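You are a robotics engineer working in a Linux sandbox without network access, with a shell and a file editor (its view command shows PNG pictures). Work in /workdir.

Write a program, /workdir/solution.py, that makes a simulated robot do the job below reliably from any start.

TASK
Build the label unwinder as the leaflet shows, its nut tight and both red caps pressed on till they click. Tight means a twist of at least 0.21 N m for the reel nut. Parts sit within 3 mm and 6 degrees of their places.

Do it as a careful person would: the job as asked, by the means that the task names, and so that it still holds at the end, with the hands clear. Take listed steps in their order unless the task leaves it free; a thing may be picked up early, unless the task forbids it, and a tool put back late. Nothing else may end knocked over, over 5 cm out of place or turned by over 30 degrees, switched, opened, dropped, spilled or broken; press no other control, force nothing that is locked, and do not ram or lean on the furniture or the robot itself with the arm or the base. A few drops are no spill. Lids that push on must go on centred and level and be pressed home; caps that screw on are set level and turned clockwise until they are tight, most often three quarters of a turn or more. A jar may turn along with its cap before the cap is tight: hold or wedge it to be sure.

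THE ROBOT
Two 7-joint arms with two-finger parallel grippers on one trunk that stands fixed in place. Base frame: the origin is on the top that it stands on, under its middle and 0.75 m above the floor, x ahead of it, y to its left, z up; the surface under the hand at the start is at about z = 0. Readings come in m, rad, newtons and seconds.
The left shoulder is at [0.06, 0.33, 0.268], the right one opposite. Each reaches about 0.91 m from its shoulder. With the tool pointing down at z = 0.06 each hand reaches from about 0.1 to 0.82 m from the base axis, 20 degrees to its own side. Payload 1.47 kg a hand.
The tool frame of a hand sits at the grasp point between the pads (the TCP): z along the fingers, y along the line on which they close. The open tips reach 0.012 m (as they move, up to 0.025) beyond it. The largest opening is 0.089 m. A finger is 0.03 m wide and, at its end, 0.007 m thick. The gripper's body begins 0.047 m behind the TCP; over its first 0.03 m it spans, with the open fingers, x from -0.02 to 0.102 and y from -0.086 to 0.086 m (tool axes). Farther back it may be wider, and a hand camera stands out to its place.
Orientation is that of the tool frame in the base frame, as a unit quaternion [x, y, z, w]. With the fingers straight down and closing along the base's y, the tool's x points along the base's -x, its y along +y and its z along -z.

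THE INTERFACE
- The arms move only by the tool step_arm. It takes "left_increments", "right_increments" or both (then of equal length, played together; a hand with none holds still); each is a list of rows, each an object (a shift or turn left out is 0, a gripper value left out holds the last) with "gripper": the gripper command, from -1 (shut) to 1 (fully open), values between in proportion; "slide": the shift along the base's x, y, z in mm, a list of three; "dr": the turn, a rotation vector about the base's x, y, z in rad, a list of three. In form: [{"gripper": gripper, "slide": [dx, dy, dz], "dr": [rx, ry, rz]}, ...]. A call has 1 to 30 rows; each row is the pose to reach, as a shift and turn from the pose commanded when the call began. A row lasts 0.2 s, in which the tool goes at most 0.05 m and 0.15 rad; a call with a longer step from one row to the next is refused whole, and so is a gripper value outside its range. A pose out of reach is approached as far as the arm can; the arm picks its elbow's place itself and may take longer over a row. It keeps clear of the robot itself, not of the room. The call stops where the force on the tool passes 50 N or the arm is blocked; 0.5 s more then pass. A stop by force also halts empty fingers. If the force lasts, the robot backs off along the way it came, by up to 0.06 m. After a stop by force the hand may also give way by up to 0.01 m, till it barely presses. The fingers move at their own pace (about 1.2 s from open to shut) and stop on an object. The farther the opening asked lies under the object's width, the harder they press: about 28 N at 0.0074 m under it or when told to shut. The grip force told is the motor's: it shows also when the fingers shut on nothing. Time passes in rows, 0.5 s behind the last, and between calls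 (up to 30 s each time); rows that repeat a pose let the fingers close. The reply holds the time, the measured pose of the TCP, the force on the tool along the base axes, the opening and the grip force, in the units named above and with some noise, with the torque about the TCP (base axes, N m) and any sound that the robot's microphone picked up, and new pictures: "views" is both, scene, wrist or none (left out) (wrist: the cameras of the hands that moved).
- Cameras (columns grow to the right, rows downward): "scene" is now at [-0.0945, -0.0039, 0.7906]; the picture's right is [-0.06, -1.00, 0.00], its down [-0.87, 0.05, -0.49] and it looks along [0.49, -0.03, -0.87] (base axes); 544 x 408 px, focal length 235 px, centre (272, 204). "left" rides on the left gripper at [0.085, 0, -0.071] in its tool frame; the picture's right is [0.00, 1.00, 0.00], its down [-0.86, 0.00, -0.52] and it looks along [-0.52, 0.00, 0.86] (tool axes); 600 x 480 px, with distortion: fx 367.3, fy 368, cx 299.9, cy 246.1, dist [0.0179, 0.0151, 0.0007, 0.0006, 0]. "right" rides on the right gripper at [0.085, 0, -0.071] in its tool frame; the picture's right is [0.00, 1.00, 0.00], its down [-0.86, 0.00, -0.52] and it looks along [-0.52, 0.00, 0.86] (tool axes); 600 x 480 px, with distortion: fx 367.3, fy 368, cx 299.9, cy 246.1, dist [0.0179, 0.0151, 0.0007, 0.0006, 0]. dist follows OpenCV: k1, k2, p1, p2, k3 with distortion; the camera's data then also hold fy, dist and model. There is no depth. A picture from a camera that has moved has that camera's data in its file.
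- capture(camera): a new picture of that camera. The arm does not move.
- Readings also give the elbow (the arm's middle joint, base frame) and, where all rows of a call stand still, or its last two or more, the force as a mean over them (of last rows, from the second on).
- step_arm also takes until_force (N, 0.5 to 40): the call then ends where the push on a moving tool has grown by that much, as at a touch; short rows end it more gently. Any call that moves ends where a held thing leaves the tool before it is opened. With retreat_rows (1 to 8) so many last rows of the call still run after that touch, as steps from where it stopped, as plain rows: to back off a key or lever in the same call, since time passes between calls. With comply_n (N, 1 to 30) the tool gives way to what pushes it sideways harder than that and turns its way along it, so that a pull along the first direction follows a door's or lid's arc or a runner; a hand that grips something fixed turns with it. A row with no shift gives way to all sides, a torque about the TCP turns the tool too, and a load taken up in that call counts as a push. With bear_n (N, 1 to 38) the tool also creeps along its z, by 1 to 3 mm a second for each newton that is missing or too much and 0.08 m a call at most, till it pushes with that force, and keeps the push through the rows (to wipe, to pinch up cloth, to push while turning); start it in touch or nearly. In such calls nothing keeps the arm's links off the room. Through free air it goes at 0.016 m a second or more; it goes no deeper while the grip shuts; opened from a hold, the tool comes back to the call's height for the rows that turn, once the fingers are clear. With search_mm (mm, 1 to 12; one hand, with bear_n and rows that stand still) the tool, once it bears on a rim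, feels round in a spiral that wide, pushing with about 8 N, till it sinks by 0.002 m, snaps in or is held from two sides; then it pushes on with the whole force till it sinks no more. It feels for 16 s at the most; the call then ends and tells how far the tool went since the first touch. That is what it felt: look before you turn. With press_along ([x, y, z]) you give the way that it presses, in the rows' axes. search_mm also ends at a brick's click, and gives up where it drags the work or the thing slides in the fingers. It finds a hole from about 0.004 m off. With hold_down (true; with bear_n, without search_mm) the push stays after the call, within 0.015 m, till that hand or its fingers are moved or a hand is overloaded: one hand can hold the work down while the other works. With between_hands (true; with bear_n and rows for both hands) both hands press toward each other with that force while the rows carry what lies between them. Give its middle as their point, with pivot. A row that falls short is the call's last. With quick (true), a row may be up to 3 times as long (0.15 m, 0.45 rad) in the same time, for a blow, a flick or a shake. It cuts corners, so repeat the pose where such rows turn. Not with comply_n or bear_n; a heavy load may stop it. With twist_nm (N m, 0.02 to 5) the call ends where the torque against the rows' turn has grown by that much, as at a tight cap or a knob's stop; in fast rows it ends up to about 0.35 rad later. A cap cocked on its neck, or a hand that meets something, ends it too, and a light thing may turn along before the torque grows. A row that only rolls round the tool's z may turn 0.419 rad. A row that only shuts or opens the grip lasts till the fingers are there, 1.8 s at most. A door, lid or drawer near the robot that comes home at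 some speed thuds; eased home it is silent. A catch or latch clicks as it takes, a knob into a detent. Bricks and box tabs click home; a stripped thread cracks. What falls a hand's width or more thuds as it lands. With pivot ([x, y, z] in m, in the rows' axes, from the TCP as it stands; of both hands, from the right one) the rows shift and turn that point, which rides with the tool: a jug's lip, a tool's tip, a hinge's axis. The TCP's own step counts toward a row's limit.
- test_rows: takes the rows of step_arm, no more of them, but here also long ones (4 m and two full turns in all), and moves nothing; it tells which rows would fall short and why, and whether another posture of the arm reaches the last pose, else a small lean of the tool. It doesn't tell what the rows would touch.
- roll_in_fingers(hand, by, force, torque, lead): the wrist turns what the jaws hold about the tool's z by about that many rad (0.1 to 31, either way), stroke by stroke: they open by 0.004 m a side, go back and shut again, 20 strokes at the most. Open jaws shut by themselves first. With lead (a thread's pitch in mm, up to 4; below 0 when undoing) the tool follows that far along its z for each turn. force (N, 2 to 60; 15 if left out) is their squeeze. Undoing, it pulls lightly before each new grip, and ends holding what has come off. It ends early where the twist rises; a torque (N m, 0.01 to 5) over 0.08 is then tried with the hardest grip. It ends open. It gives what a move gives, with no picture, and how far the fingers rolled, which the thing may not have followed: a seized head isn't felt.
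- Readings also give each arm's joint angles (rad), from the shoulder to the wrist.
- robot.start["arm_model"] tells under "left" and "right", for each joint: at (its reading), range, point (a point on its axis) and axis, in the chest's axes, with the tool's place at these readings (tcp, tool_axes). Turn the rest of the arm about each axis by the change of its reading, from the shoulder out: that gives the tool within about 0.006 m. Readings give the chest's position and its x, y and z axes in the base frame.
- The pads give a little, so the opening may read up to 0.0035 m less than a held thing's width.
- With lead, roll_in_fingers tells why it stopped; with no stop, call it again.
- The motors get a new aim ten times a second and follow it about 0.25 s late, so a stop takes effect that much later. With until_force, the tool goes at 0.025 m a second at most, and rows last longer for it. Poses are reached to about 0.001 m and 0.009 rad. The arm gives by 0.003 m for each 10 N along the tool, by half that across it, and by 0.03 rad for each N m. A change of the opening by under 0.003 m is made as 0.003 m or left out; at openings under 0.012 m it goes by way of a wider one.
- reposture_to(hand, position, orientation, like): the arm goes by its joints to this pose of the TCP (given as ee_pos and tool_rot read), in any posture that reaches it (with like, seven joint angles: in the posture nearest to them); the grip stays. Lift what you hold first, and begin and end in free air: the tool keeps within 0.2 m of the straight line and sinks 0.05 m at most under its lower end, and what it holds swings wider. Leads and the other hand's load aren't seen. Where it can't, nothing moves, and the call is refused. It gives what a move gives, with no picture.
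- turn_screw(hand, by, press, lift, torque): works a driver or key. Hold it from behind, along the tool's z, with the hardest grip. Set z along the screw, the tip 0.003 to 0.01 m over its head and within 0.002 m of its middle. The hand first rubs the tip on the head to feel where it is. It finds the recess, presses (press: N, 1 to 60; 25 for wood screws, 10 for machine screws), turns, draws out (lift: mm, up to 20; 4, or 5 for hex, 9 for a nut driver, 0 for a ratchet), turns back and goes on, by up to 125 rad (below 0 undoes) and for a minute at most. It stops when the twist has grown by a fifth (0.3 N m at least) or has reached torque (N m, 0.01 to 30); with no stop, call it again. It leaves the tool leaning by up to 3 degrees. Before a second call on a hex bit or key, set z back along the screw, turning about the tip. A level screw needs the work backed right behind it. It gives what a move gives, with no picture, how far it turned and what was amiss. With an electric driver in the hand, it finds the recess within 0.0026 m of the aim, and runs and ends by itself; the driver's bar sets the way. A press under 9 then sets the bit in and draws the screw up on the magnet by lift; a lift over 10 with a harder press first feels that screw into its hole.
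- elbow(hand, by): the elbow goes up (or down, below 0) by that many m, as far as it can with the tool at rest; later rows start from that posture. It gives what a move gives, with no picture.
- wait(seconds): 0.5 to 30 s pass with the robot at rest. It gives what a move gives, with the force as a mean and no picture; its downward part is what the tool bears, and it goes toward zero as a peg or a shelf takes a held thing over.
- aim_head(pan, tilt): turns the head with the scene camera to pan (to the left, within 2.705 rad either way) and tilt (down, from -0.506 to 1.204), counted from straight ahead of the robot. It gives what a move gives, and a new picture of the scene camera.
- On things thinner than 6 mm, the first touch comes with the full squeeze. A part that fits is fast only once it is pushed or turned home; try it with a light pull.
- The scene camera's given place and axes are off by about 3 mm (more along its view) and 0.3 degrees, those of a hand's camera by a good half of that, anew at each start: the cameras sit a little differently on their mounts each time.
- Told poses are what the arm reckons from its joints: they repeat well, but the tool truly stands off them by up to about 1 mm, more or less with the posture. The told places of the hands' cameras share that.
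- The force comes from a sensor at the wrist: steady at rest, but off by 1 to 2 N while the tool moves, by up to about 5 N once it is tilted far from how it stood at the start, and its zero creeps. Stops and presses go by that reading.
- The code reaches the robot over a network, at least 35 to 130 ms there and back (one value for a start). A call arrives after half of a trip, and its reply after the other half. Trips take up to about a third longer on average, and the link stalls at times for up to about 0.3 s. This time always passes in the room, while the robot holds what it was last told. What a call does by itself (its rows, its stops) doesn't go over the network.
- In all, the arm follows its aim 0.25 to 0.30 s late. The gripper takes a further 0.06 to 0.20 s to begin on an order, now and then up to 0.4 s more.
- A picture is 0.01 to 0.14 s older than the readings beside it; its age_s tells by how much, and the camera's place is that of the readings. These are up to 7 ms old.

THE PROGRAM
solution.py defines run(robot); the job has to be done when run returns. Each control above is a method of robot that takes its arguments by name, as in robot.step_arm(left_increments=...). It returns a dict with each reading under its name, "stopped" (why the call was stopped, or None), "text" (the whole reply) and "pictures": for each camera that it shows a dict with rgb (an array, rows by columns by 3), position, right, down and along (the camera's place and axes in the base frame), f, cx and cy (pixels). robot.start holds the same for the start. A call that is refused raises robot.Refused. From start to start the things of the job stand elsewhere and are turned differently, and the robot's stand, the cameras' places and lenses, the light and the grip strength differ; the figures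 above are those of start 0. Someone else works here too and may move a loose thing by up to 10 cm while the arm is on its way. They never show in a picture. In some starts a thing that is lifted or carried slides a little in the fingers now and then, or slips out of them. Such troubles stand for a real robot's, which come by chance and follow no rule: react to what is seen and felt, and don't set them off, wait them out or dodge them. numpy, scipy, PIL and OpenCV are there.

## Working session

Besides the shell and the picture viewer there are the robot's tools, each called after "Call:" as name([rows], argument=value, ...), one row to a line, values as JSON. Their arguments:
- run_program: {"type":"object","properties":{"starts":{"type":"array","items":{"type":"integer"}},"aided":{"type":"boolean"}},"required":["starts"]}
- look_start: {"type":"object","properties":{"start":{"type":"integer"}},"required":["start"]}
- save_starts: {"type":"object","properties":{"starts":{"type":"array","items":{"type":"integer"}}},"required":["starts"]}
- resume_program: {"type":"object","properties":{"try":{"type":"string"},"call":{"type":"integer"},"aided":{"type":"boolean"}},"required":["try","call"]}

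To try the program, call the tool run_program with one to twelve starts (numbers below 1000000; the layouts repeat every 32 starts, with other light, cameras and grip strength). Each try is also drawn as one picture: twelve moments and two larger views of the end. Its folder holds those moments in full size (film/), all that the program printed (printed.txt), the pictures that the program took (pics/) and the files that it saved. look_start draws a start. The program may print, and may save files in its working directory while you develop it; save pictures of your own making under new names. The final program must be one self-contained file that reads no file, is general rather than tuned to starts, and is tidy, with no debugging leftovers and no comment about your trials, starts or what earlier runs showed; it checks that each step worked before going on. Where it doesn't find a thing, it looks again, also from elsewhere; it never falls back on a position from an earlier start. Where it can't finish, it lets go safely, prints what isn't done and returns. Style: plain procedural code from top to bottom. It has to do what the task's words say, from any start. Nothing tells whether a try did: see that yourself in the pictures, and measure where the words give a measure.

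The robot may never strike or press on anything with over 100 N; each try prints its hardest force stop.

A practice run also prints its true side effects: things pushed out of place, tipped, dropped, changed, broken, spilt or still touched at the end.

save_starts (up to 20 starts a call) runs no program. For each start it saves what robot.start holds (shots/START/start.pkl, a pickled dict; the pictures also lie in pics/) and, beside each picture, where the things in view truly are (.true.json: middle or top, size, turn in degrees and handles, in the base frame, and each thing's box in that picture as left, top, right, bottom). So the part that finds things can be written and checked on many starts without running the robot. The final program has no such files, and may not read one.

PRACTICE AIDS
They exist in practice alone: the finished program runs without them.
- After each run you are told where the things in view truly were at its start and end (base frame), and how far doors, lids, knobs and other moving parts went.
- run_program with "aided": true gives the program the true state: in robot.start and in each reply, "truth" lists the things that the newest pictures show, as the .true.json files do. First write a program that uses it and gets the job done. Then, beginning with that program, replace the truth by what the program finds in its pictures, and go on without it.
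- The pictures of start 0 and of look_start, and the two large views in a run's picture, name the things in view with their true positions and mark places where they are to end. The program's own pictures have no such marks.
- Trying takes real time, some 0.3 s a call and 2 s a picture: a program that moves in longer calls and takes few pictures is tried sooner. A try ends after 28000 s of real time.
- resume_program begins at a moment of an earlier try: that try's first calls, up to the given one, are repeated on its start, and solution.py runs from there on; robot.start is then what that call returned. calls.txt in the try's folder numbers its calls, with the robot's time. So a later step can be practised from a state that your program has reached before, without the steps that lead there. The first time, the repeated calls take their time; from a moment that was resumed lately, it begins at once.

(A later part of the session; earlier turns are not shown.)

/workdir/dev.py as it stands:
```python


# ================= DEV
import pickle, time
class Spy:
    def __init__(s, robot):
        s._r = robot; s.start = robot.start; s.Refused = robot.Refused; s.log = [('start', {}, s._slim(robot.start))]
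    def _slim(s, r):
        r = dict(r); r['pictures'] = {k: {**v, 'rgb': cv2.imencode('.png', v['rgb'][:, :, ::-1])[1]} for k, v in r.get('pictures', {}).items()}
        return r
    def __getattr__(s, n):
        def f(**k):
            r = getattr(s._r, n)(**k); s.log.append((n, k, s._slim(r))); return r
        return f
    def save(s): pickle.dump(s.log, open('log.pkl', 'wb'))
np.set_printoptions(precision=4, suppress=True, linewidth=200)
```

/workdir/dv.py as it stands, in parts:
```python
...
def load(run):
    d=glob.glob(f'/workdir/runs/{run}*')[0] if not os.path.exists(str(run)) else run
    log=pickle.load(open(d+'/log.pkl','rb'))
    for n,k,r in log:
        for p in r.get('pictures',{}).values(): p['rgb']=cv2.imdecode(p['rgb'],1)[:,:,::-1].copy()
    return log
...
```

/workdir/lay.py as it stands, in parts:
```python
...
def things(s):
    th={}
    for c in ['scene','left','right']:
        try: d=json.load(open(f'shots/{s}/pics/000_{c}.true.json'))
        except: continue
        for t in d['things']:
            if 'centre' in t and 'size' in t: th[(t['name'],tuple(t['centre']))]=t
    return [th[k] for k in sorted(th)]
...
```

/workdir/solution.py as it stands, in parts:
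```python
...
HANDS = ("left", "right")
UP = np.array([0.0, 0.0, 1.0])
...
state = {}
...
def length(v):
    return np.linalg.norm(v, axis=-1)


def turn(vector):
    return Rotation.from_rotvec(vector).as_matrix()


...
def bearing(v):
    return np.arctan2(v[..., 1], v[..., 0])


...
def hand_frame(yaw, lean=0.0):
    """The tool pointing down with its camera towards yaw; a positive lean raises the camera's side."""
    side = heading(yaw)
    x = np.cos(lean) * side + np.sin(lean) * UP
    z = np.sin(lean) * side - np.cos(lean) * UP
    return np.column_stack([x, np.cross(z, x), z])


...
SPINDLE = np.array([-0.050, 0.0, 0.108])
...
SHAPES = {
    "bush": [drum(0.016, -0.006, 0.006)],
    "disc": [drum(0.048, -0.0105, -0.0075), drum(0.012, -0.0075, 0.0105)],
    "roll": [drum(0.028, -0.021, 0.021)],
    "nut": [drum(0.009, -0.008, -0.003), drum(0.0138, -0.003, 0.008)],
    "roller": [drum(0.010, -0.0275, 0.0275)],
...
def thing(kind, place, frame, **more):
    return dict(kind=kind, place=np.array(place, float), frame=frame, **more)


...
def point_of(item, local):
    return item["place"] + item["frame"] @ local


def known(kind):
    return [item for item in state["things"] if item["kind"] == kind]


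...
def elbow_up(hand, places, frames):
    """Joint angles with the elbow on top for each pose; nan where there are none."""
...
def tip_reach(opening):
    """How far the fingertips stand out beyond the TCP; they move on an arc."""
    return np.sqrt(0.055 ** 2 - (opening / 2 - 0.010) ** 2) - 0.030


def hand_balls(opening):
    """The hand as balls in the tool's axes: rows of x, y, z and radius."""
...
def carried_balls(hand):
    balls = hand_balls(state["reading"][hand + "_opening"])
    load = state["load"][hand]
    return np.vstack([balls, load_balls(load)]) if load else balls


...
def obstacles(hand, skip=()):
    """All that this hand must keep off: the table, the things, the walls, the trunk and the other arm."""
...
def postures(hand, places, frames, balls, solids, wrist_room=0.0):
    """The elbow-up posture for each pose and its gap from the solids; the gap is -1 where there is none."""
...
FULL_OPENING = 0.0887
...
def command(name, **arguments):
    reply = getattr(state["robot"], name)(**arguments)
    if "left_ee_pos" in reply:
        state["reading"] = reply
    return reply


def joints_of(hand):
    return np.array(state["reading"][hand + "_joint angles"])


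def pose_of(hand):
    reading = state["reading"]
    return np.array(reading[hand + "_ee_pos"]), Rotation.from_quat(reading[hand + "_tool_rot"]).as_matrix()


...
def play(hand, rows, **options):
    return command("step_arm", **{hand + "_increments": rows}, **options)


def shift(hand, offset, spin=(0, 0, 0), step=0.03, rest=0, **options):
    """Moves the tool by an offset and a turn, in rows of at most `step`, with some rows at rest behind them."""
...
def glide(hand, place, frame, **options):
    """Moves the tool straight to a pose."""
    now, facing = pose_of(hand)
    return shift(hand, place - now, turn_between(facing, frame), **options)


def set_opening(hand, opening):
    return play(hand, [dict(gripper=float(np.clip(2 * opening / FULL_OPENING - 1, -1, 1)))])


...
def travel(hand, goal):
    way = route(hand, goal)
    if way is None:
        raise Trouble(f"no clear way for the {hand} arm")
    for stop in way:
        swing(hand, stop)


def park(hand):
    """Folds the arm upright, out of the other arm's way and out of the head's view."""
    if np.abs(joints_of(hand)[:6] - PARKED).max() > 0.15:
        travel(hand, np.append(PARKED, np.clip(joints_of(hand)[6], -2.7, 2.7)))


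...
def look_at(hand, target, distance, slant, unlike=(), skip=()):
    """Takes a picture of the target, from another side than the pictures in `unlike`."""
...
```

View /workdir/a.png

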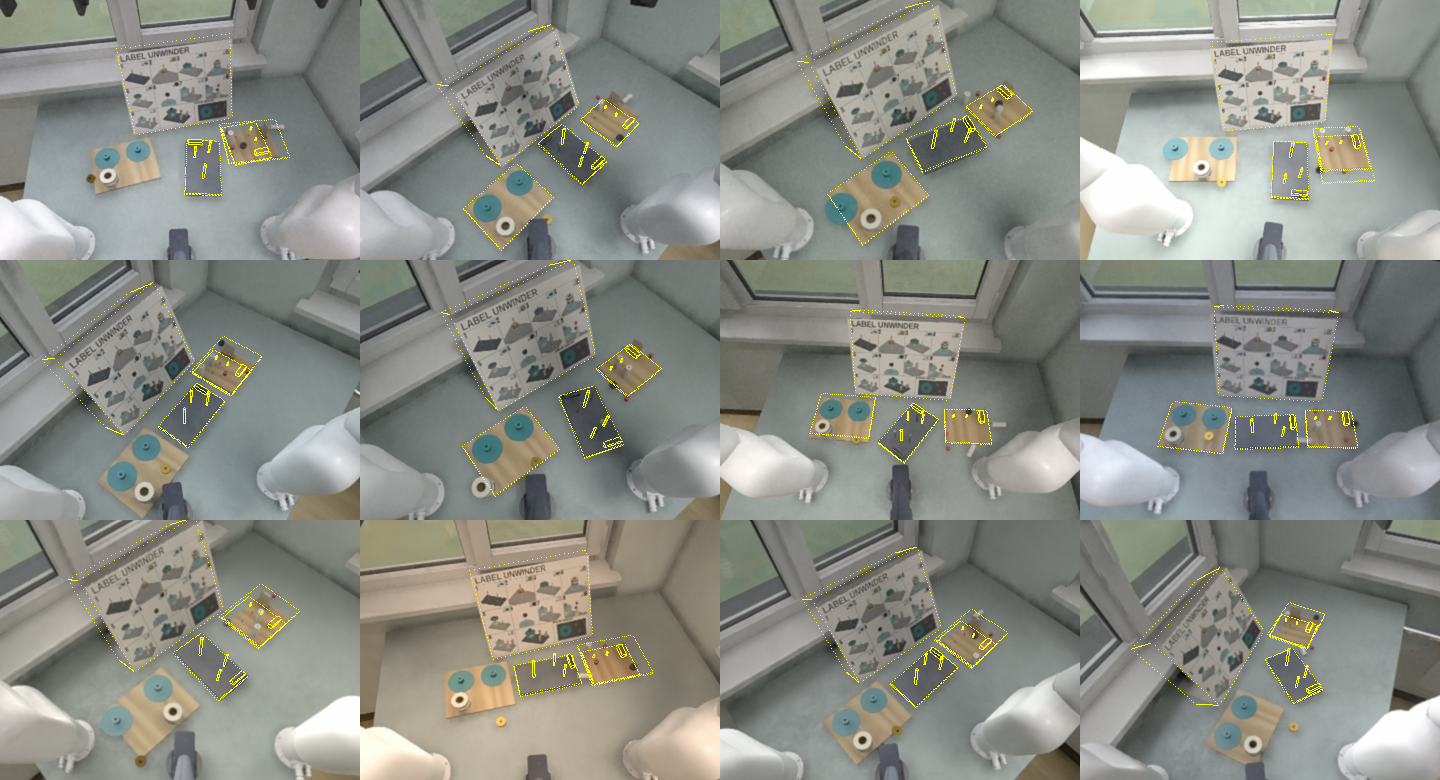

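```bash
cd /workdir && cat > exp1.py <<'E'
NAMES={'unwinder base':'base','reel disc':'disc','pickup label roll':'roll','brass bush':'bush','guide roller':'roller','peel plate':'plate','reel nut':'nut','pin cap':'cap','reel board':'reel board','guide board':'guide board','unwinder leaflet':'leaflet'}
def absorb(r):
    for t in r.get('truth',[]):
        k=NAMES.get(t['name'])
        if not k: continue
        F=turn([0,0,np.radians(t['yaw'])]); c=np.array(t['centre'],float)
        if k in('base','reel board','guide board','leaflet'): c[2]=0
        if k=='leaflet': c=c-F[:,1]*.0965
        if not any(length(o['place']-c)<.005 for o in known(k)): state['things'].append(thing(k,c,F,tilt=t['tilt'],yaw=t['yaw']))
def snap(camera): return command("capture", camera=camera)["pictures"][camera]
def say(tag,hand,r=None):
    r=r or state['reading']
    print(len(state['robot'].log)-1,tag,np.array(r[hand+'_ee_pos']),'F',r[hand+'_force'],'open',r[hand+'_opening'],r[hand+'_finger_force'],r['stopped'],{k:v for k,v in r.items() if 'sound' in k})
GRIP={'bush':(.032,-.004),'disc':(.024,-.002),'roll':(.056,-.002),'nut':(.028,-.002),'roller':(.020,.005),'cap':(.016,-.005),'plate':(.004,.012)}
def pick(item,target,tyaw=None):
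    k=item['kind']; w,tipz=GRIP[k]; op=min(w+.02,FULL_OPENING); best=None
    for hand in HANDS:
        yaws=np.arange(24)*np.pi/12
        if k=='plate': yaws=bearing(item['frame'][:,1])+np.array([0,np.pi])
        fr=np.array([hand_frame(y) for y in yaws]); p=item['place']+UP*(tipz+tip_reach(w))
        sol=obstacles(hand,[item])[1:-3]
        sol=[s for s in sol if not(s['half'][2]==.004 and s['half'][0]>.08)]
        j,g=postures(hand,np.tile(p,(len(yaws),1)),fr,hand_balls(op),sol)
        for i in np.argsort(-g)[:6]:
            c=min(g[i],.02)-.002*abs(j[i,6])+(0.002 if hand=='right' else 0)
            if g[i]>0 and (best is None or c>best[0]): best=(c,hand,fr[i],p)
    _,hand,fr,p=best; print(k,best[:2])
    park(HANDS[hand=='left']); set_opening(hand,op)
    travel(hand,elbow_up(hand,p+UP*.08,fr)[0]); snap(hand)
    glide(hand,p+UP*.015,fr); glide(hand,p,fr,until_force=4,rest=1); say('down',hand)
    r=play(hand,[dict(gripper=-1)]); say('shut',hand)
    tcp,f=pose_of(hand); state['things']=[t for t in state['things'] if t is not item]
    loc=(item['place']-tcp)@f; loc[1]=0
    state['load'][hand]=thing(k,loc,f.T@item['frame'])
    shift(hand,UP*.08); say('lift',hand); snap(hand)
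    return hand
def over(hand,centre,yaws=None,wrist_room=0):
    L=state['load'][hand]; yaws=np.arange(24)*np.pi/12 if yaws is None else yaws
    fr=np.array([hand_frame(y) for y in yaws]); p=centre-fr@L['place']
    j,g=postures(hand,p,fr,carried_balls(hand),[s for s in obstacles(hand,known('base'))],wrist_room)
    c=np.minimum(g,.02)-.002*abs(j[:,6]-(0 if wrist_room else joints_of(hand)[6])); c[g<=0]=-1
    i=np.nanargmax(c); travel(hand,elbow_up(hand,p[i]+UP*.03,fr[i])[0]); snap(hand); glide(hand,p[i],fr[i],rest=1); snap(hand); say('over',hand)
def bottom(hand):
    L=state['load'][hand]; tcp,f=pose_of(hand)
    return (tcp+f@L['place'])[2]+min(s['centre'][2]-s['half'][2] for s in SHAPES[L['kind']])
def letgo(hand,final):
    L=state['load'][hand]; set_opening(hand,GRIP[L['kind']][0]+.016); say('open',hand); print(state['reading']['text'][-200:])
    state['load'][hand]=None; shift(hand,UP*(.16-pose_of(hand)[0][2])); snap(hand)
    state['things'].append(thing(L['kind'],final,np.eye(3),done=True))
def lower(hand,z):
    r=shift(hand,UP*(z-bottom(hand)),until_force=4,rest=1); say('lower',hand); print('bottom',bottom(hand),r['stopped'])
    if r['stopped'] and bottom(hand)>z+.006:
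        r=play(hand,[{}]*10,bear_n=8,search_mm=5); say('search',hand); print(r['text']); print('bottom',bottom(hand))
        r=shift(hand,UP*(z-bottom(hand)),until_force=4,rest=1); say('lower',hand); print('bottom',bottom(hand))
def todo(k): return [t for t in known(k) if not t.get('done')][0]
def run(robot):
    robot=Spy(robot)
    state.update(robot=robot,reading=robot.start,arm_model=robot.start['arm_model'],chest=np.array(robot.start['chest position']),things=[],load=dict(left=None,right=None))
    try:
        for h in HANDS: park(h)
        absorb(robot.start); absorb(command('capture',camera='scene'))
        base=known('base')[0]; S=point_of(base,SPINDLE)
        for it in known('guide board'): look_at('right',it['place'],.33,.33); absorb(robot.log[-1][2])
        for k,z,zf in(('bush',.036,.018),('disc',.028,.0345),('roll',.025,.048),('disc',.067,.0795)):
            h=pick(todo(k),S); over(h,S+UP*(.008+{'bush':.006,'disc':.0105,'roll':.021}[k])); lower(h,z); letgo(h,S*[1,1,0]+UP*zf)
        h=pick(todo('nut'),S); over(h,S+UP*.016,wrist_room=1.2)
        r=shift(h,UP*(.088-bottom(h)),until_force=4,rest=1); say('nut touch',h); print('bottom',bottom(h)); snap(h)
    finally:
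        robot.save(); pickle.dump(state['things'],open('things.pkl','wb'))
E
cat src/[a-y]_*.py dev.py exp1.py > solution.py; python3 -c "
from lay import *
for t in things(1): print(t['name'],t['centre'],t['yaw'],t['tilt'])"
```

```text
brass bush [0.115, -0.049, 0.006] 153.0 0
guide board [0.556, -0.238, 0.012] -32.0 0
guide roller [0.506, -0.181, 0.036] -167.0 0
guide roller [0.579, -0.179, 0.036] -46.0 0
peel plate [0.628, -0.236, 0.038] -32.0 0
pickup label roll [0.074, 0.089, 0.029] -40.0 0
pin cap [0.499, -0.283, 0.016] 163.0 0
pin cap [0.611, -0.215, 0.016] 2.0 0
reel disc [0.136, 0.165, 0.019] -40.0 0
reel disc [0.229, 0.088, 0.019] -40.0 0
reel nut [0.618, -0.305, 0.016] -71.0 0
unwinder base [0.32, -0.125, 0.054] 179.0 0
unwinder leaflet [0.495, 0.094, 0.133] -41.0 0
```

Call:
run_program(starts=[1], aided=true)

```text
start 1: the program ran to its end; ended at 161 s after 91 calls; force stops 0; side effects: un nut is still touched; picture: runs/010_start1/film.png
truly, at the start (base frame, m): unwinder base middle [0.32, -0.125, 0.054], turned 179.0 degrees; reel disc middle [0.136, 0.165, 0.019], turned -40.0 degrees; reel disc middle [0.229, 0.088, 0.019], turned -40.0 degrees; pickup label roll middle [0.074, 0.089, 0.029], turned -40.0 degrees; brass bush middle [0.115, -0.049, 0.006], turned 153.0 degrees; guide roller middle [0.506, -0.181, 0.036], turned -167.0 degrees; guide roller middle [0.579, -0.179, 0.036], turned -46.0 degrees; peel plate middle [0.628, -0.236, 0.038], turned -32.0 degrees; reel nut middle [0.618, -0.305, 0.016], turned -71.0 degrees; pin cap middle [0.611, -0.215, 0.016], turned 2.0 degrees; pin cap middle [0.499, -0.283, 0.016], turned 163.0 degrees; unwinder leaflet middle [0.495, 0.094, 0.133], turned -41.0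 degrees; guide board middle [0.556, -0.238, 0.012], turned -32.0 degrees
truly, at the end (base frame, m): unwinder base middle [0.32, -0.125, 0.054], turned 178.0 degrees; reel disc middle [0.369, -0.126, 0.039], turned -97.0 degrees; reel disc middle [0.37, -0.126, 0.084], turned -70.0 degrees; guide roller middle [0.506, -0.181, 0.036], turned -167.0 degrees; guide roller middle [0.579, -0.179, 0.036], turned -46.0 degrees; peel plate middle [0.628, -0.236, 0.038], turned -32.0 degrees; reel nut middle [0.371, -0.126, 0.116], turned -101.0 degrees; pin cap middle [0.611, -0.215, 0.016], turned 2.0 degrees; pin cap middle [0.499, -0.283, 0.016], turned 163.0 degrees; unwinder leaflet middle [0.495, 0.094, 0.133], turned -41.0 degrees; guide board middle [0.556, -0.238, 0.012], turned -32.0 degrees; right window handle middle [0.496, 0.326, 0.527], turned to 0.0 degrees (shut 0.0, open 90.0); reel board middle [0.157, 0.096, 0.004], turned -40.0 degrees
truly, parts that move: right window handle turns from 0 (shut) to 90 (open) degrees: 0 at the start, 0 to 0 on the way, 0 at the end
e, as far along as the tool got
73 search [ 0.3684 -0.1265  0.1069] F [0.1, -0.3, 0.7] open 0.024 28.0 stopped in row 10 (right hand): it sank and bears again, or is held from two sides; the commanded pose is now the measured one {}
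clock: 143.0
left_ee_pos: [0.2068, 0.2289, 0.6545]
left_tool_rot: [-0.032, 0.999, 0.002, -0.001]
left_force: [0.7, 0.1, 0.0]
left_mean force: [0.55, 0.08, 0.1]
left_moment: [-0.01, 0.08, 0.0]
left_opening: 0.0887
left_finger_force: 0.0
left_joint angles: [0.562, -0.178, 0.026, 0.698, 0.005, 2.623, -2.485]
left_elbow: [0.059, 0.3288, 0.5661]
right_ee_pos: [0.3684, -0.1265, 0.1069]
right_tool_rot: [0.61, 0.792, 0.003, 0.0]
right_force: [0.1, -0.3, 0.7]
right_mean force: [-1.28, -1.79, 5.71]
right_moment: [0.02, 0.06, -0.02]
right_opening: 0.024
right_finger_force: 28.0
right_joint angles: [0.579, -0.134, 0.003, 2.578, 0.003, 0.695, -1.25]
right_elbow: [0.0699, -0.3231, 0.565]
right joints allow a turn about the tool's z of: [4.363, -1.745]
the right tool went since the first touch: [-0.0011, -0.0008, -0.021]
chest position: [-0.0, -0.0002, 0.268]
chest axes: [[1.0, 0.0, 0.0], [0.0, 1.0, 0.0], [0.0, 0.0, 1.0]]
head pan, tilt: [-0.173, 1.079]
stopped in row 10 (right hand): it sank and bears again, or is held from two sides; the commanded pose is now the measured one
bottom 0.07340058717467643
74 lower [ 0.3687 -0.1263  0.1069] F [0.0, -0.2, 0.5] open 0.024 27.9 stopped in row 2 (right hand): the force on the tool changed by as much as was asked; the commanded pose now lies on the row's line, as far along as the tool got {}
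bottom 0.07340058717467643
75 open [ 0.3688 -0.1262  0.1069] F [0.3, -0.1, 0.0] open 0.04 0.1 None {}

right joints allow a turn about the tool's z of: [4.363, -1.745]
chest position: [-0.0, -0.0002, 0.268]
chest axes: [[1.0, 0.0, 0.0], [0.0, 1.0, 0.0], [0.0, 0.0, 1.0]]
head pan, tilt: [-0.173, 1.079]
nut (np.float64(0.019995905400874127), 'right')
82 down [ 0.6171 -0.3046  0.0396] F [0.1, 0.4, -0.2] open 0.048 0.1 None {}
83 shut [ 0.6171 -0.3046  0.0395] F [-0.1, 0.4, -0.1] open 0.028 27.8 None {}
84 lift [ 0.6172 -0.3046  0.1195] F [0.2, 0.1, -0.3] open 0.028 27.8 None {}
89 over [ 0.3705 -0.1258  0.1472] F [0.0, 0.0, -0.5] open 0.028 28.0 None {}
90 nut touch [ 0.3714 -0.1255  0.1394] F [0.2, 0.0, -0.4] open 0.028 27.9 stopped in row 1 (right hand): the force on the tool changed by as much as was asked; the commanded pose now lies on the row's line, as far along as the tool got {}
bottom 0.10789454437570387
```

```bash
cd /workdir && grep -E '^[0-9]+ |^bottom|np.float|went since' runs/010_start1/printed.txt | cut -c1-170; ls runs/010_start1/pics/*.png | xargs -n1 basename | tr '\n' ' '; cat mont.py
```

```text
bush (np.float64(0.011689521698453975), 'right')
10 down [ 0.1152 -0.0494  0.0256] F [0.5, 0.1, 0.4] open 0.052 0.0 None {}
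11 shut [ 0.1152 -0.0495  0.0257] F [0.5, -0.2, 0.7] open 0.032 27.7 None {}
12 lift [ 0.1153 -0.0498  0.1059] F [0.7, 0.4, -0.5] open 0.032 28.2 None {}
17 over [ 0.3691 -0.1259  0.1421] F [0.3, 0.2, -0.5] open 0.032 28.1 None {}
18 lower [ 0.3696 -0.1264  0.1186] F [0.4, 0.1, -0.7] open 0.032 27.8 stopped in row 2 (right hand): the force on the tool changed by as much as was asked; the commanded 
bottom 0.09290059104780939 stopped in row 2 (right hand): the force on the tool changed by as much as was asked; the commanded pose now lies on the row's line, as far alo
19 search [ 0.3692 -0.1273  0.0607] F [1.1, 0.5, -0.1] open 0.032 27.6 stopped in row 10 (right hand): it sank and bears again, or is held from two sides; the commanded p
the right tool went since the first touch: [-0.0004, -0.001, 0.0]
bottom 0.03500101122069867
20 lower [ 0.3691 -0.1272  0.0614] F [0.6, 0.1, -0.9] open 0.032 27.6 None {}
bottom 0.0357010064122159
21 open [ 0.3692 -0.1272  0.0615] F [0.6, 0.3, -0.2] open 0.048 0.1 None {}
disc (np.float64(0.021257536173266825), 'right')
28 down [0.1362 0.1647 0.0416] F [0.3, -0.4, 0.2] open 0.044 0.2 None {}
29 shut [0.1358 0.1645 0.0414] F [-0.1, 0.1, 0.2] open 0.0235 27.9 None {}
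30 lift [0.1354 0.1642 0.1219] F [0.4, 0.1, 0.2] open 0.0235 28.0 None {}
35 over [ 0.3693 -0.1266  0.1491] F [0.6, 0.2, -0.2] open 0.0235 27.7 None {}
36 lower [ 0.3695 -0.1267  0.1271] F [0.7, 0.5, -0.2] open 0.0235 27.7 stopped in row 1 (right hand): the force on the tool changed by as much as was asked; the commanded
bottom 0.09420119155937842 stopped in row 1 (right hand): the force on the tool changed by as much as was asked; the commanded pose now lies on the row's line, as far alo
37 search [ 0.3706 -0.1259  0.0607] F [4.7, -17.1, 9.6] open 0.0225 27.7 None {}
the right tool went since the first touch: [0.0007, 0.0007, -0.0007]
bottom 0.027815319925865535
38 lower [ 0.3706 -0.1257  0.0607] F [5.2, -16.1, 8.9] open 0.0225 27.6 None {}
bottom 0.02781347394363491
39 open [ 0.3705 -0.1258  0.0607] F [0.4, 0.6, -0.3] open 0.0405 0.1 None {}
roll (np.float64(0.01920453519121164), 'right')
46 down [0.0747 0.0886 0.049 ] F [0.2, 0.6, -0.5] open 0.0765 0.0 None {}
47 shut [0.0747 0.0885 0.049 ] F [0.3, 0.4, 0.5] open 0.0553 27.0 None {}
48 lift [0.0743 0.0881 0.1291] F [0.1, 0.3, -0.9] open 0.0553 26.8 None {}
53 over [ 0.3691 -0.1259  0.1566] F [0.5, 0.6, -0.7] open 0.0553 27.5 None {}
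54 lower [ 0.3695 -0.1264  0.0896] F [0.2, 0.2, -0.8] open 0.0553 27.2 stopped in row 4 (right hand): the force on the tool changed by as much as was asked; the commanded
bottom 0.04860132118182155 stopped in row 4 (right hand): the force on the tool changed by as much as was asked; the commanded pose now lies on the row's line, as far alo
55 search [ 0.3695 -0.1237  0.0718] F [1.2, -11.9, 7.8] open 0.0545 25.3 None {}
the right tool went since the first touch: [-0.0007, 0.002, -0.0003]
bottom 0.030803215302845497
56 lower [ 0.3695 -0.124   0.0719] F [0.3, -0.8, 1.2] open 0.0545 25.1 stopped in row 2 (right hand): the force on the tool changed by as much as was asked; the commanded
bottom 0.030901972609163168
57 open [ 0.3694 -0.124   0.0718] F [0.1, 0.4, 0.2] open 0.0715 0.1 None {}
disc (np.float64(0.0196611842137642), 'right')
64 down [0.2291 0.0879 0.042 ] F [0.4, 0.3, -0.1] open 0.0435 0.1 None {}
65 shut [0.2291 0.088  0.042 ] F [0.5, 0.3, 0.0] open 0.024 27.8 None {}
66 lift [0.2286 0.088  0.1222] F [0.3, 0.5, -0.3] open 0.024 27.9 None {}
71 over [ 0.3699 -0.1252  0.1493] F [0.1, 0.4, -0.3] open 0.024 27.9 None {}
72 lower [ 0.3697 -0.1256  0.1278] F [-0.1, -0.1, 0.1] open 0.024 28.1 stopped in row 2 (right hand): the force on the tool changed by as much as was asked; the commanded
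bottom 0.0943002331803422 stopped in row 2 (right hand): the force on the tool changed by as much as was asked; the commanded pose now lies on the row's line, as far alon
73 search [ 0.3684 -0.1265  0.1069] F [0.1, -0.3, 0.7] open 0.024 28.0 stopped in row 10 (right hand): it sank and bears again, or is held from two sides; the commanded p
the right tool went since the first touch: [-0.0011, -0.0008, -0.021]
bottom 0.07340058717467643
74 lower [ 0.3687 -0.1263  0.1069] F [0.0, -0.2, 0.5] open 0.024 27.9 stopped in row 2 (right hand): the force on the tool changed by as much as was asked; the commanded 
bottom 0.07340058717467643
75 open [ 0.3688 -0.1262  0.1069] F [0.3, -0.1, 0.0] open 0.04 0.1 None {}
nut (np.float64(0.019995905400874127), 'right')
82 down [ 0.6171 -0.3046  0.0396] F [0.1, 0.4, -0.2] open 0.048 0.1 None {}
83 shut [ 0.6171 -0.3046  0.0395] F [-0.1, 0.4, -0.1] open 0.028 27.8 None {}
84 lift [ 0.6172 -0.3046  0.1195] F [0.2, 0.1, -0.3] open 0.028 27.8 None {}
89 over [ 0.3705 -0.1258  0.1472] F [0.0, 0.0, -0.5] open 0.028 28.0 None {}
90 nut touch [ 0.3714 -0.1255  0.1394] F [0.2, 0.0, -0.4] open 0.028 27.9 stopped in row 1 (right hand): the force on the tool changed by as much as was asked; the comman
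bottom 0.10789454437570387
000_left.png 000_right.png 000_scene.png 003_scene.png 005_right.png 009_right.png 015_right.png 017_right.png 019_right.png 027_right.png 031_right.png 037_right.png 040_right.png 042_right.png 049_right.png 053_right.png 059_right.png 061_right.png 064_right.png 071_right.png 075_right.png 080_right.png 083_right.png 085_right.png 092_right.png 095_right.png 101_right.png 103_right.png 106_right.png 108_right.png import sys,cv2,numpy as np
# mont.py out cols scale files...
out,cols,sc=sys.argv[1],int(sys.argv[2]),float(sys.argv[3]); ims=[]
for f in sys.argv[4:]:
    im=cv2.imread(f); im=cv2.resize(im,None,fx=sc,fy=sc,interpolation=cv2.INTER_AREA if sc<1 else cv2.INTER_CUBIC); cv2.putText(im,f.split('/')[-1][:-4],(3,14),0,.45,(0,255,255),1); ims.append(im)
H=max(i.shape[0] for i in ims);W=max(i.shape[1] for i in ims)
ims=[cv2.copyMakeBorder(i,0,H-i.shape[0],0,W-i.shape[1],0) for i in ims]
while len(ims)%cols: ims.append(ims[0]*0)
cv2.imwrite(out,np.vstack([np.hstack(ims[i:i+cols]) for i in range(0,len(ims),cols)]))
```

```bash
cd /workdir/runs/010_start1/pics && python3 /workdir/mont.py /workdir/a.png 4 0.75 015_right.png 019_right.png 027_right.png 042_right.png 049_right.png 064_right.png 071_right.png 085_right.png 092_right.png 101_right.png 106_right.png 108_right.png
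```

```text
(no output)
```

View /workdir/a.png

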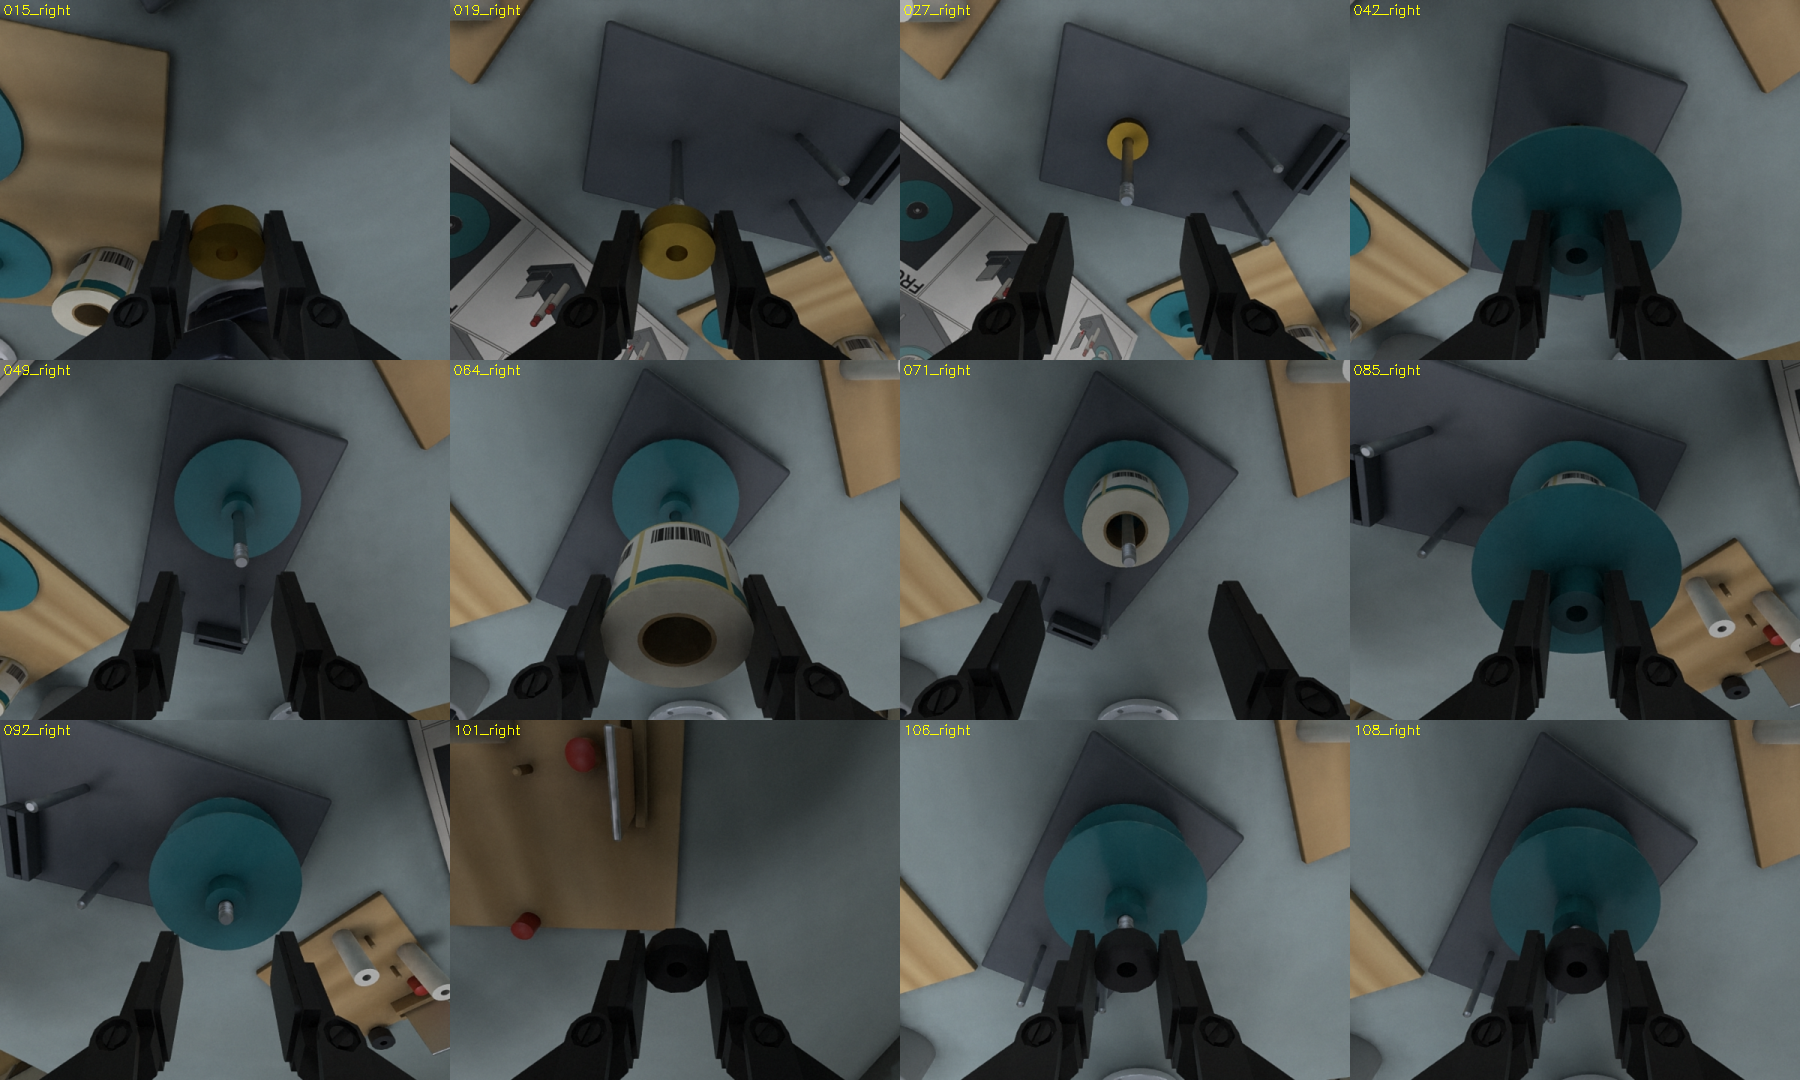

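```bash
cd /workdir && tail -8 runs/010_start1/calls.txt | cut -c1-200; cat > exp2.py <<'E'
def short(r):
    print('   ',' | '.join(l for l in r['text'].split('\n') if not l.startswith(('left_','chest','head','right_joint','right_elbow','right_tool_rot'))))
def run(robot):
    robot=Spy(robot)
    state.update(robot=robot,reading=robot.start,arm_model=robot.start.get('arm_model'),chest=np.array(robot.start['chest position']),things=[],load=dict(left=None,right=None))
    h='right'; print(list(robot.start))
    try:
        short(play(h,[{}]*10,bear_n=5,search_mm=3))
        for i in range(4):
            r=command('roll_in_fingers',hand=h,by=6.28,force=20,torque=.3,lead=1.25); short(r); snap(h)
            print({k:v for k,v in r.items() if not k.startswith(('left','right_','chest','head','text','pictures'))})
        shift(h,UP*.03); snap(h)
    finally:
        robot.save()
E
sed -n '1,/^def run/p' exp1.py | head -n -1 > expbase.py; cat src/[a-y]_*.py dev.py expbase.py exp2.py > solution.py
```

```text
84 155.4 s step_arm
85 155.5 s capture
86 157.7 s reposture_to
87 157.8 s capture
88 159.1 s step_arm
89 159.3 s capture
90 160.6 s step_arm
91 160.8 s capture
```

Call:
resume_program(try="010_start1", call=90, aided=true)

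```text
start 1: the program ran to its end; ended at 287 s after 11 calls; force stops 0; side effects: none; picture: runs/011_start1/film.png
truly, at the start (base frame, m): unwinder base middle [0.32, -0.125, 0.054], turned 179.0 degrees; reel disc middle [0.136, 0.165, 0.019], turned -40.0 degrees; reel disc middle [0.229, 0.088, 0.019], turned -40.0 degrees; pickup label roll middle [0.074, 0.089, 0.029], turned -40.0 degrees; brass bush middle [0.115, -0.049, 0.006], turned 153.0 degrees; guide roller middle [0.506, -0.181, 0.036], turned -167.0 degrees; guide roller middle [0.579, -0.179, 0.036], turned -46.0 degrees; peel plate middle [0.628, -0.236, 0.038], turned -32.0 degrees; reel nut middle [0.618, -0.305, 0.016], turned -71.0 degrees; pin cap middle [0.611, -0.215, 0.016], turned 2.0 degrees; pin cap middle [0.499, -0.283, 0.016], turned 163.0 degrees; unwinder leaflet middle [0.495, 0.094, 0.133], turned -41.0 degrees; guide board middle [0.556, -0.238, 0.012], turned -32.0 degrees
truly, at the end (base frame, m): unwinder base middle [0.318, -0.126, 0.054], turned 178.0 degrees; reel disc middle [0.368, -0.127, 0.039], turned -98.0 degrees; reel disc middle [0.368, -0.127, 0.084], turned -70.0 degrees; guide roller middle [0.506, -0.181, 0.036], turned -167.0 degrees; guide roller middle [0.579, -0.179, 0.036], turned -46.0 degrees; peel plate middle [0.628, -0.236, 0.038], turned -32.0 degrees; reel nut middle [0.368, -0.127, 0.104], turned -87.0 degrees; pin cap middle [0.611, -0.215, 0.016], turned 2.0 degrees; pin cap middle [0.499, -0.283, 0.016], turned 163.0 degrees; unwinder leaflet middle [0.495, 0.094, 0.133], turned -41.0 degrees; guide board middle [0.556, -0.238, 0.012], turned -32.0 degrees; right window handle middle [0.496, 0.326,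 0.527], turned to 0.0 degrees (shut 0.0, open 90.0); reel board middle [0.157, 0.096, 0.004], turned -40.0 degrees
truly, parts that move: right window handle turns from 0 (shut) to 90 (open) degrees: 0 at the start, 0 to 0 on the way, 0 at the end
[0.0, 0.024]}, {'name': 'reel board', 'centre': [0.157, 0.096, 0.004], 'size': [0.24, 0.19, 0.008], 'yaw': -40.0, 'tilt': 0, 'foot_top_z': [0.0, 0.008]}]}
    clock: 285.4 | right_ee_pos: [0.3679, -0.1274, 0.1294] | right_force: [-0.1, 0.2, -0.2] | right_mean force: [0.04, 0.26, -0.01] | right_moment: [-0.04, 0.01, -0.02] | right_opening: 0.0405 | right_finger_force: 0.0 | fingers rolled: 6.283 | strokes: 3
{'stopped': None, 'clock': 285.4, 'fingers rolled': 6.283, 'strokes': 3, 'truth': [{'name': 'unwinder base', 'centre': [0.318, -0.126, 0.054], 'size': [0.23, 0.13, 0.108], 'yaw': 178.0, 'tilt': 0, 'foot_top_z': [0.0, 0.108]}, {'name': 'reel disc', 'centre': [0.368, -0.127, 0.039], 'size': [0.096, 0.096, 0.021], 'yaw': -98.0, 'tilt': 0, 'foot_top_z': [0.028, 0.049]}, {'name': 'reel disc', 'centre': [0.368, -0.127, 0.084], 'size': [0.096, 0.096, 0.021], 'yaw': -70.0, 'tilt': 0, 'foot_top_z': [0.073, 0.094]}, {'name': 'pickup label roll', 'centre': [0.368, -0.126, 0.052], 'size': [0.056, 0.056, 0.042], 'yaw': -103.0, 'tilt': 0, 'foot_top_z': [0.031, 0.073]}, {'name': 'brass bush', 'centre': [0.368, -0.127, 0.022], 'size': [0.032, 0.032, 0.012], 'yaw': 103.0, 'tilt': 0, 'foot_top_z': [0.016, 0.028]}, {'name': 'guide roller', 'centre': [0.506, -0.181, 0.036], 'size': [0.02, 0.02, 0.055], 'yaw': -167.0, 'tilt': 0, 'foot_top_z': [0.008, 0.063]}, {'name': 'guide roller', 'centre': [0.579, -0.179, 0.036], 'size': [0.02, 0.02, 0.055], 'yaw': -46.0, 'tilt': 0, 'foot_top_z': [0.008, 0.063]}, {'name': 'peel plate', 'centre': [0.628, -0.236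, 0.038], 'size': [0.004, 0.044, 0.06], 'yaw': -32.0, 'tilt': 0, 'foot_top_z': [0.008, 0.068]}, {'name': 'reel nut', 'centre': [0.368, -0.127, 0.104], 'size': [0.028, 0.028, 0.016], 'yaw': -87.0, 'tilt': 0, 'foot_top_z': [0.096, 0.112]}, {'name': 'pin cap', 'centre': [0.611, -0.215, 0.016], 'size': [0.016, 0.016, 0.016], 'yaw': 2.0, 'tilt': 0, 'foot_top_z': [0.008, 0.024]}, {'name': 'pin cap', 'centre': [0.499, -0.283, 0.016], 'size': [0.016, 0.016, 0.016], 'yaw': 163.0, 'tilt': 0, 'foot_top_z': [0.008, 0.024]}, {'name': 'unwinder leaflet', 'centre': [0.495, 0.094, 0.133], 'size': [0.42, 0.193, 0.265], 'yaw': -41.0, 'tilt': 0, 'foot_top_z': [0.0, 0.265]}, {'name': 'guide board', 'centre': [0.556, -0.238, 0.012], 'size': [0.18, 0.15, 0.024], 'yaw': -32.0, 'tilt': 0, 'foot_top_z': [0.0, 0.024]}, {'name': 'reel board', 'centre': [0.157, 0.096, 0.004], 'size': [0.24, 0.19, 0.008], 'yaw': -40.0, 'tilt': 0, 'foot_top_z': [0.0, 0.008]}]}
```

```bash
cd /workdir && grep -v "^{\|^\[" runs/011_start1/printed.txt | cut -c1-520; python3 - <<'E'
from dv import *
log=load('011')
for n,k,r in log:
    for t in r.get('truth',[]):
        if t['name'] in('reel nut','unwinder base'): print(n,t['name'],t['centre'],t['yaw'],t['tilt'])
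E
```

```text
    clock: 178.7 | right_ee_pos: [0.3679, -0.1275, 0.1331] | right_force: [6.9, 4.9, 2.1] | right_mean force: [0.76, 1.0, 4.1] | right_moment: [0.1, 0.0, -0.04] | right_opening: 0.0275 | right_finger_force: 28.0 | right joints allow a turn about the tool's z of: [3.665, -3.316] | the right tool went since the first touch: [-0.0018, -0.0014, -0.0001]
    clock: 199.4 | right_ee_pos: [0.3678, -0.1275, 0.131] | right_force: [-0.2, 0.6, 0.1] | right_mean force: [0.0, 0.48, 0.21] | right_moment: [-0.1, -0.02, -0.01] | right_opening: 0.0415 | right_finger_force: 0.1 | fingers rolled: 6.283 | strokes: 3
    clock: 227.9 | right_ee_pos: [0.3669, -0.1279, 0.1304] | right_force: [-0.3, 0.5, 0.1] | right_mean force: [-0.14, 0.59, 0.02] | right_moment: [-0.08, -0.03, -0.02] | right_opening: 0.0413 | right_finger_force: 0.0 | fingers rolled: 6.283 | strokes: 3
    clock: 256.6 | right_ee_pos: [0.3678, -0.1274, 0.1299] | right_force: [0.1, 0.3, -0.3] | right_mean force: [0.12, 0.34, -0.39] | right_moment: [-0.05, 0.02, -0.01] | right_opening: 0.0408 | right_finger_force: 0.0 | fingers rolled: 6.283 | strokes: 3
    clock: 285.4 | right_ee_pos: [0.3679, -0.1274, 0.1294] | right_force: [-0.1, 0.2, -0.2] | right_mean force: [0.04, 0.26, -0.01] | right_moment: [-0.04, 0.01, -0.02] | right_opening: 0.0405 | right_finger_force: 0.0 | fingers rolled: 6.283 | strokes: 3
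start unwinder base [0.32, -0.125, 0.054] 178.0 0
start reel nut [0.371, -0.126, 0.116] -101.0 4
step_arm unwinder base [0.318, -0.126, 0.054] 178.0 0
step_arm reel nut [0.368, -0.127, 0.109] -100.0 0
roll_in_fingers unwinder base [0.318, -0.126, 0.054] 178.0 0
roll_in_fingers reel nut [0.368, -0.127, 0.108] -96.0 0
capture unwinder base [0.318, -0.126, 0.054] 178.0 0
capture reel nut [0.368, -0.127, 0.108] -96.0 0
roll_in_fingers unwinder base [0.318, -0.126, 0.054] 178.0 0
roll_in_fingers reel nut [0.368, -0.127, 0.107] -93.0 0
capture unwinder base [0.318, -0.126, 0.054] 178.0 0
capture reel nut [0.368, -0.127, 0.107] -93.0 0
roll_in_fingers unwinder base [0.318, -0.126, 0.054] 178.0 0
roll_in_fingers reel nut [0.368, -0.127, 0.106] -91.0 0
capture unwinder base [0.318, -0.126, 0.054] 178.0 0
capture reel nut [0.368, -0.127, 0.106] -91.0 0
roll_in_fingers unwinder base [0.318, -0.126, 0.054] 178.0 0
roll_in_fingers reel nut [0.368, -0.127, 0.104] -87.0 0
capture unwinder base [0.318, -0.126, 0.054] 178.0 0
capture reel nut [0.368, -0.127, 0.104] -87.0 0
step_arm unwinder base [0.318, -0.126, 0.054] 178.0 0
step_arm reel nut [0.368, -0.127, 0.104] -87.0 0
capture unwinder base [0.318, -0.126, 0.054] 178.0 0
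capture reel nut [0.368, -0.127, 0.104] -87.0 0
```

```bash
cd /workdir && tail -13 runs/011_start1/calls.txt | cut -c1-200; cat > exp2.py <<'E'
def short(r):
    print('   ',' | '.join(l for l in r['text'].split('\n') if not l.startswith(('left_','chest','head','right_joint','right_elbow','right_tool_rot','truth'))),[(t['name'],t['centre'],t['yaw'],t['tilt']) for t in r.get('truth',[]) if t['name'] in WATCH])
WATCH=('reel nut','unwinder base')
def run(robot):
    robot=Spy(robot)
    state.update(robot=robot,reading=robot.start,arm_model=robot.start.get('arm_model'),chest=np.array(robot.start['chest position']),things=[],load=dict(left=None,right=None))
    h='right'
    try:
        for i in range(3):
            r=command('roll_in_fingers',hand=h,by=20,force=20,torque=.3,lead=1.25); short(r); snap(h)
            if r['stopped']: break
        # check twist by hand
        r=play(h,[dict(gripper=-1)]); short(r)
        r=play(h,[dict(dr=[0,0,-.02*i]) for i in range(1,26)],twist_nm=.3); short(r)
        short(command('wait',seconds=1)); snap(h); short(robot.log[-1][2])
        set_opening(h,.045); short(command('wait',seconds=1))
        shift(h,UP*.03); snap(h)
    finally:
        robot.save()
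E
cat src/[a-y]_*.py dev.py expbase.py exp2.py > solution.py
```

```text
89 159.3 s capture
90 160.6 s step_arm
91 178.7 s step_arm
92 199.4 s roll_in_fingers
93 199.5 s capture
94 227.9 s roll_in_fingers
95 228.1 s capture
96 256.6 s roll_in_fingers
97 256.7 s capture
98 285.4 s roll_in_fingers
99 285.6 s capture
100 286.4 s step_arm
101 286.6 s capture
```

Call:
resume_program(try="011_start1", call=99, aided=true)

```text
start 1: the program ran to its end; ended at 361 s after 10 calls; force stops 0; side effects: none; picture: runs/012_start1/film.png
truly, at the start (base frame, m): unwinder base middle [0.32, -0.125, 0.054], turned 179.0 degrees; reel disc middle [0.136, 0.165, 0.019], turned -40.0 degrees; reel disc middle [0.229, 0.088, 0.019], turned -40.0 degrees; pickup label roll middle [0.074, 0.089, 0.029], turned -40.0 degrees; brass bush middle [0.115, -0.049, 0.006], turned 153.0 degrees; guide roller middle [0.506, -0.181, 0.036], turned -167.0 degrees; guide roller middle [0.579, -0.179, 0.036], turned -46.0 degrees; peel plate middle [0.628, -0.236, 0.038], turned -32.0 degrees; reel nut middle [0.618, -0.305, 0.016], turned -71.0 degrees; pin cap middle [0.611, -0.215, 0.016], turned 2.0 degrees; pin cap middle [0.499, -0.283, 0.016], turned 163.0 degrees; unwinder leaflet middle [0.495, 0.094, 0.133], turned -41.0 degrees; guide board middle [0.556, -0.238, 0.012], turned -32.0 degrees
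truly, at the end (base frame, m): unwinder base middle [0.318, -0.126, 0.054], turned 178.0 degrees; reel disc middle [0.368, -0.127, 0.038], turned -98.0 degrees; reel disc middle [0.368, -0.127, 0.083], turned -70.0 degrees; pickup label roll middle [0.368, -0.126, 0.052], turned -103.0 degrees; guide roller middle [0.506, -0.181, 0.036], turned -167.0 degrees; guide roller middle [0.579, -0.179, 0.036], turned -46.0 degrees; peel plate middle [0.628, -0.236, 0.038], turned -32.0 degrees; reel nut middle [0.368, -0.127, 0.102], turned -117.0 degrees; unwinder leaflet middle [0.495, 0.094, 0.133], turned -41.0 degrees; guide board middle [0.556, -0.238, 0.012], turned -32.0 degrees; right window handle middle [0.496, 0.326, 0.527], turned to 0.0 degrees (shut 0.0, open 90.0); reel board middle [0.157, 0.096, 0.004], turned -40.0 degrees
truly, parts that move: right window handle turns from 0 (shut) to 90 (open) degrees: 0 at the start, 0 to 0 on the way, 0 at the end
    clock: 352.5 | right_ee_pos: [0.3683, -0.1273, 0.1278] | right_force: [0.5, 0.5, -0.4] | right_mean force: [0.46, 0.62, -0.52] | right_moment: [-0.08, 0.1, -0.01] | right_opening: 0.04 | right_finger_force: 0.1 | fingers rolled: 12.793 | strokes: 7 | stopped: the twist at the wrist rose to the torque asked for [('unwinder base', [0.318, -0.126, 0.054], 178.0, 0), ('reel nut', [0.368, -0.127, 0.102], -117.0, 0)]
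    clock: 353.9 | right_ee_pos: [0.3684, -0.1272, 0.1278] | right_force: [0.4, 0.3, -0.4] | right_mean force: [0.51, 0.67, -0.43] | right_moment: [0.03, 0.07, -0.07] | right_opening: 0.026 | right_finger_force: 27.7 | right joints allow a turn about the tool's z of: [3.142, -3.665] [('unwinder base', [0.318, -0.126, 0.054], 178.0, 0), ('reel nut', [0.368, -0.127, 0.102], -117.0, 0)]
    clock: 355.1 | right_ee_pos: [0.3684, -0.1273, 0.1278] | right_force: [0.8, 0.2, -0.5] | right_moment: [0.06, 0.14, -0.22] | right_opening: 0.026 | right_finger_force: 28.1 | right joints allow a turn about the tool's z of: [3.142, -3.665] | stopped in row 3 (right hand): the torque grew by the amount asked; the commanded pose is now the measured one [('unwinder base', [0.318, -0.126, 0.054], 178.0, 0), ('reel nut', [0.368, -0.127, 0.102], -117.0, 0)]
    clock: 356.7 | right_ee_pos: [0.3684, -0.1273, 0.1278] | right_force: [1.8, 0.5, -0.6] | right_mean force: [0.75, 0.2, -0.19] | right_moment: [0.09, 0.14, -0.04] | right_opening: 0.026 | right_finger_force: 28.2 [('unwinder base', [0.318, -0.126, 0.054], 178.0, 0), ('reel nut', [0.368, -0.127, 0.102], -117.0, 0)]
    taken [('unwinder base', [0.318, -0.126, 0.054], 178.0, 0), ('reel nut', [0.368, -0.127, 0.102], -117.0, 0)]
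    clock: 359.8 | right_ee_pos: [0.3683, -0.1272, 0.1277] | right_force: [0.6, 0.1, -0.6] | right_mean force: [0.64, 0.0, -0.43] | right_moment: [-0.01, 0.11, -0.02] | right_opening: 0.0452 | right_finger_force: 0.1 [('unwinder base', [0.318, -0.126, 0.054], 178.0, 0), ('reel nut', [0.368, -0.127, 0.102], -117.0, 0)]
```

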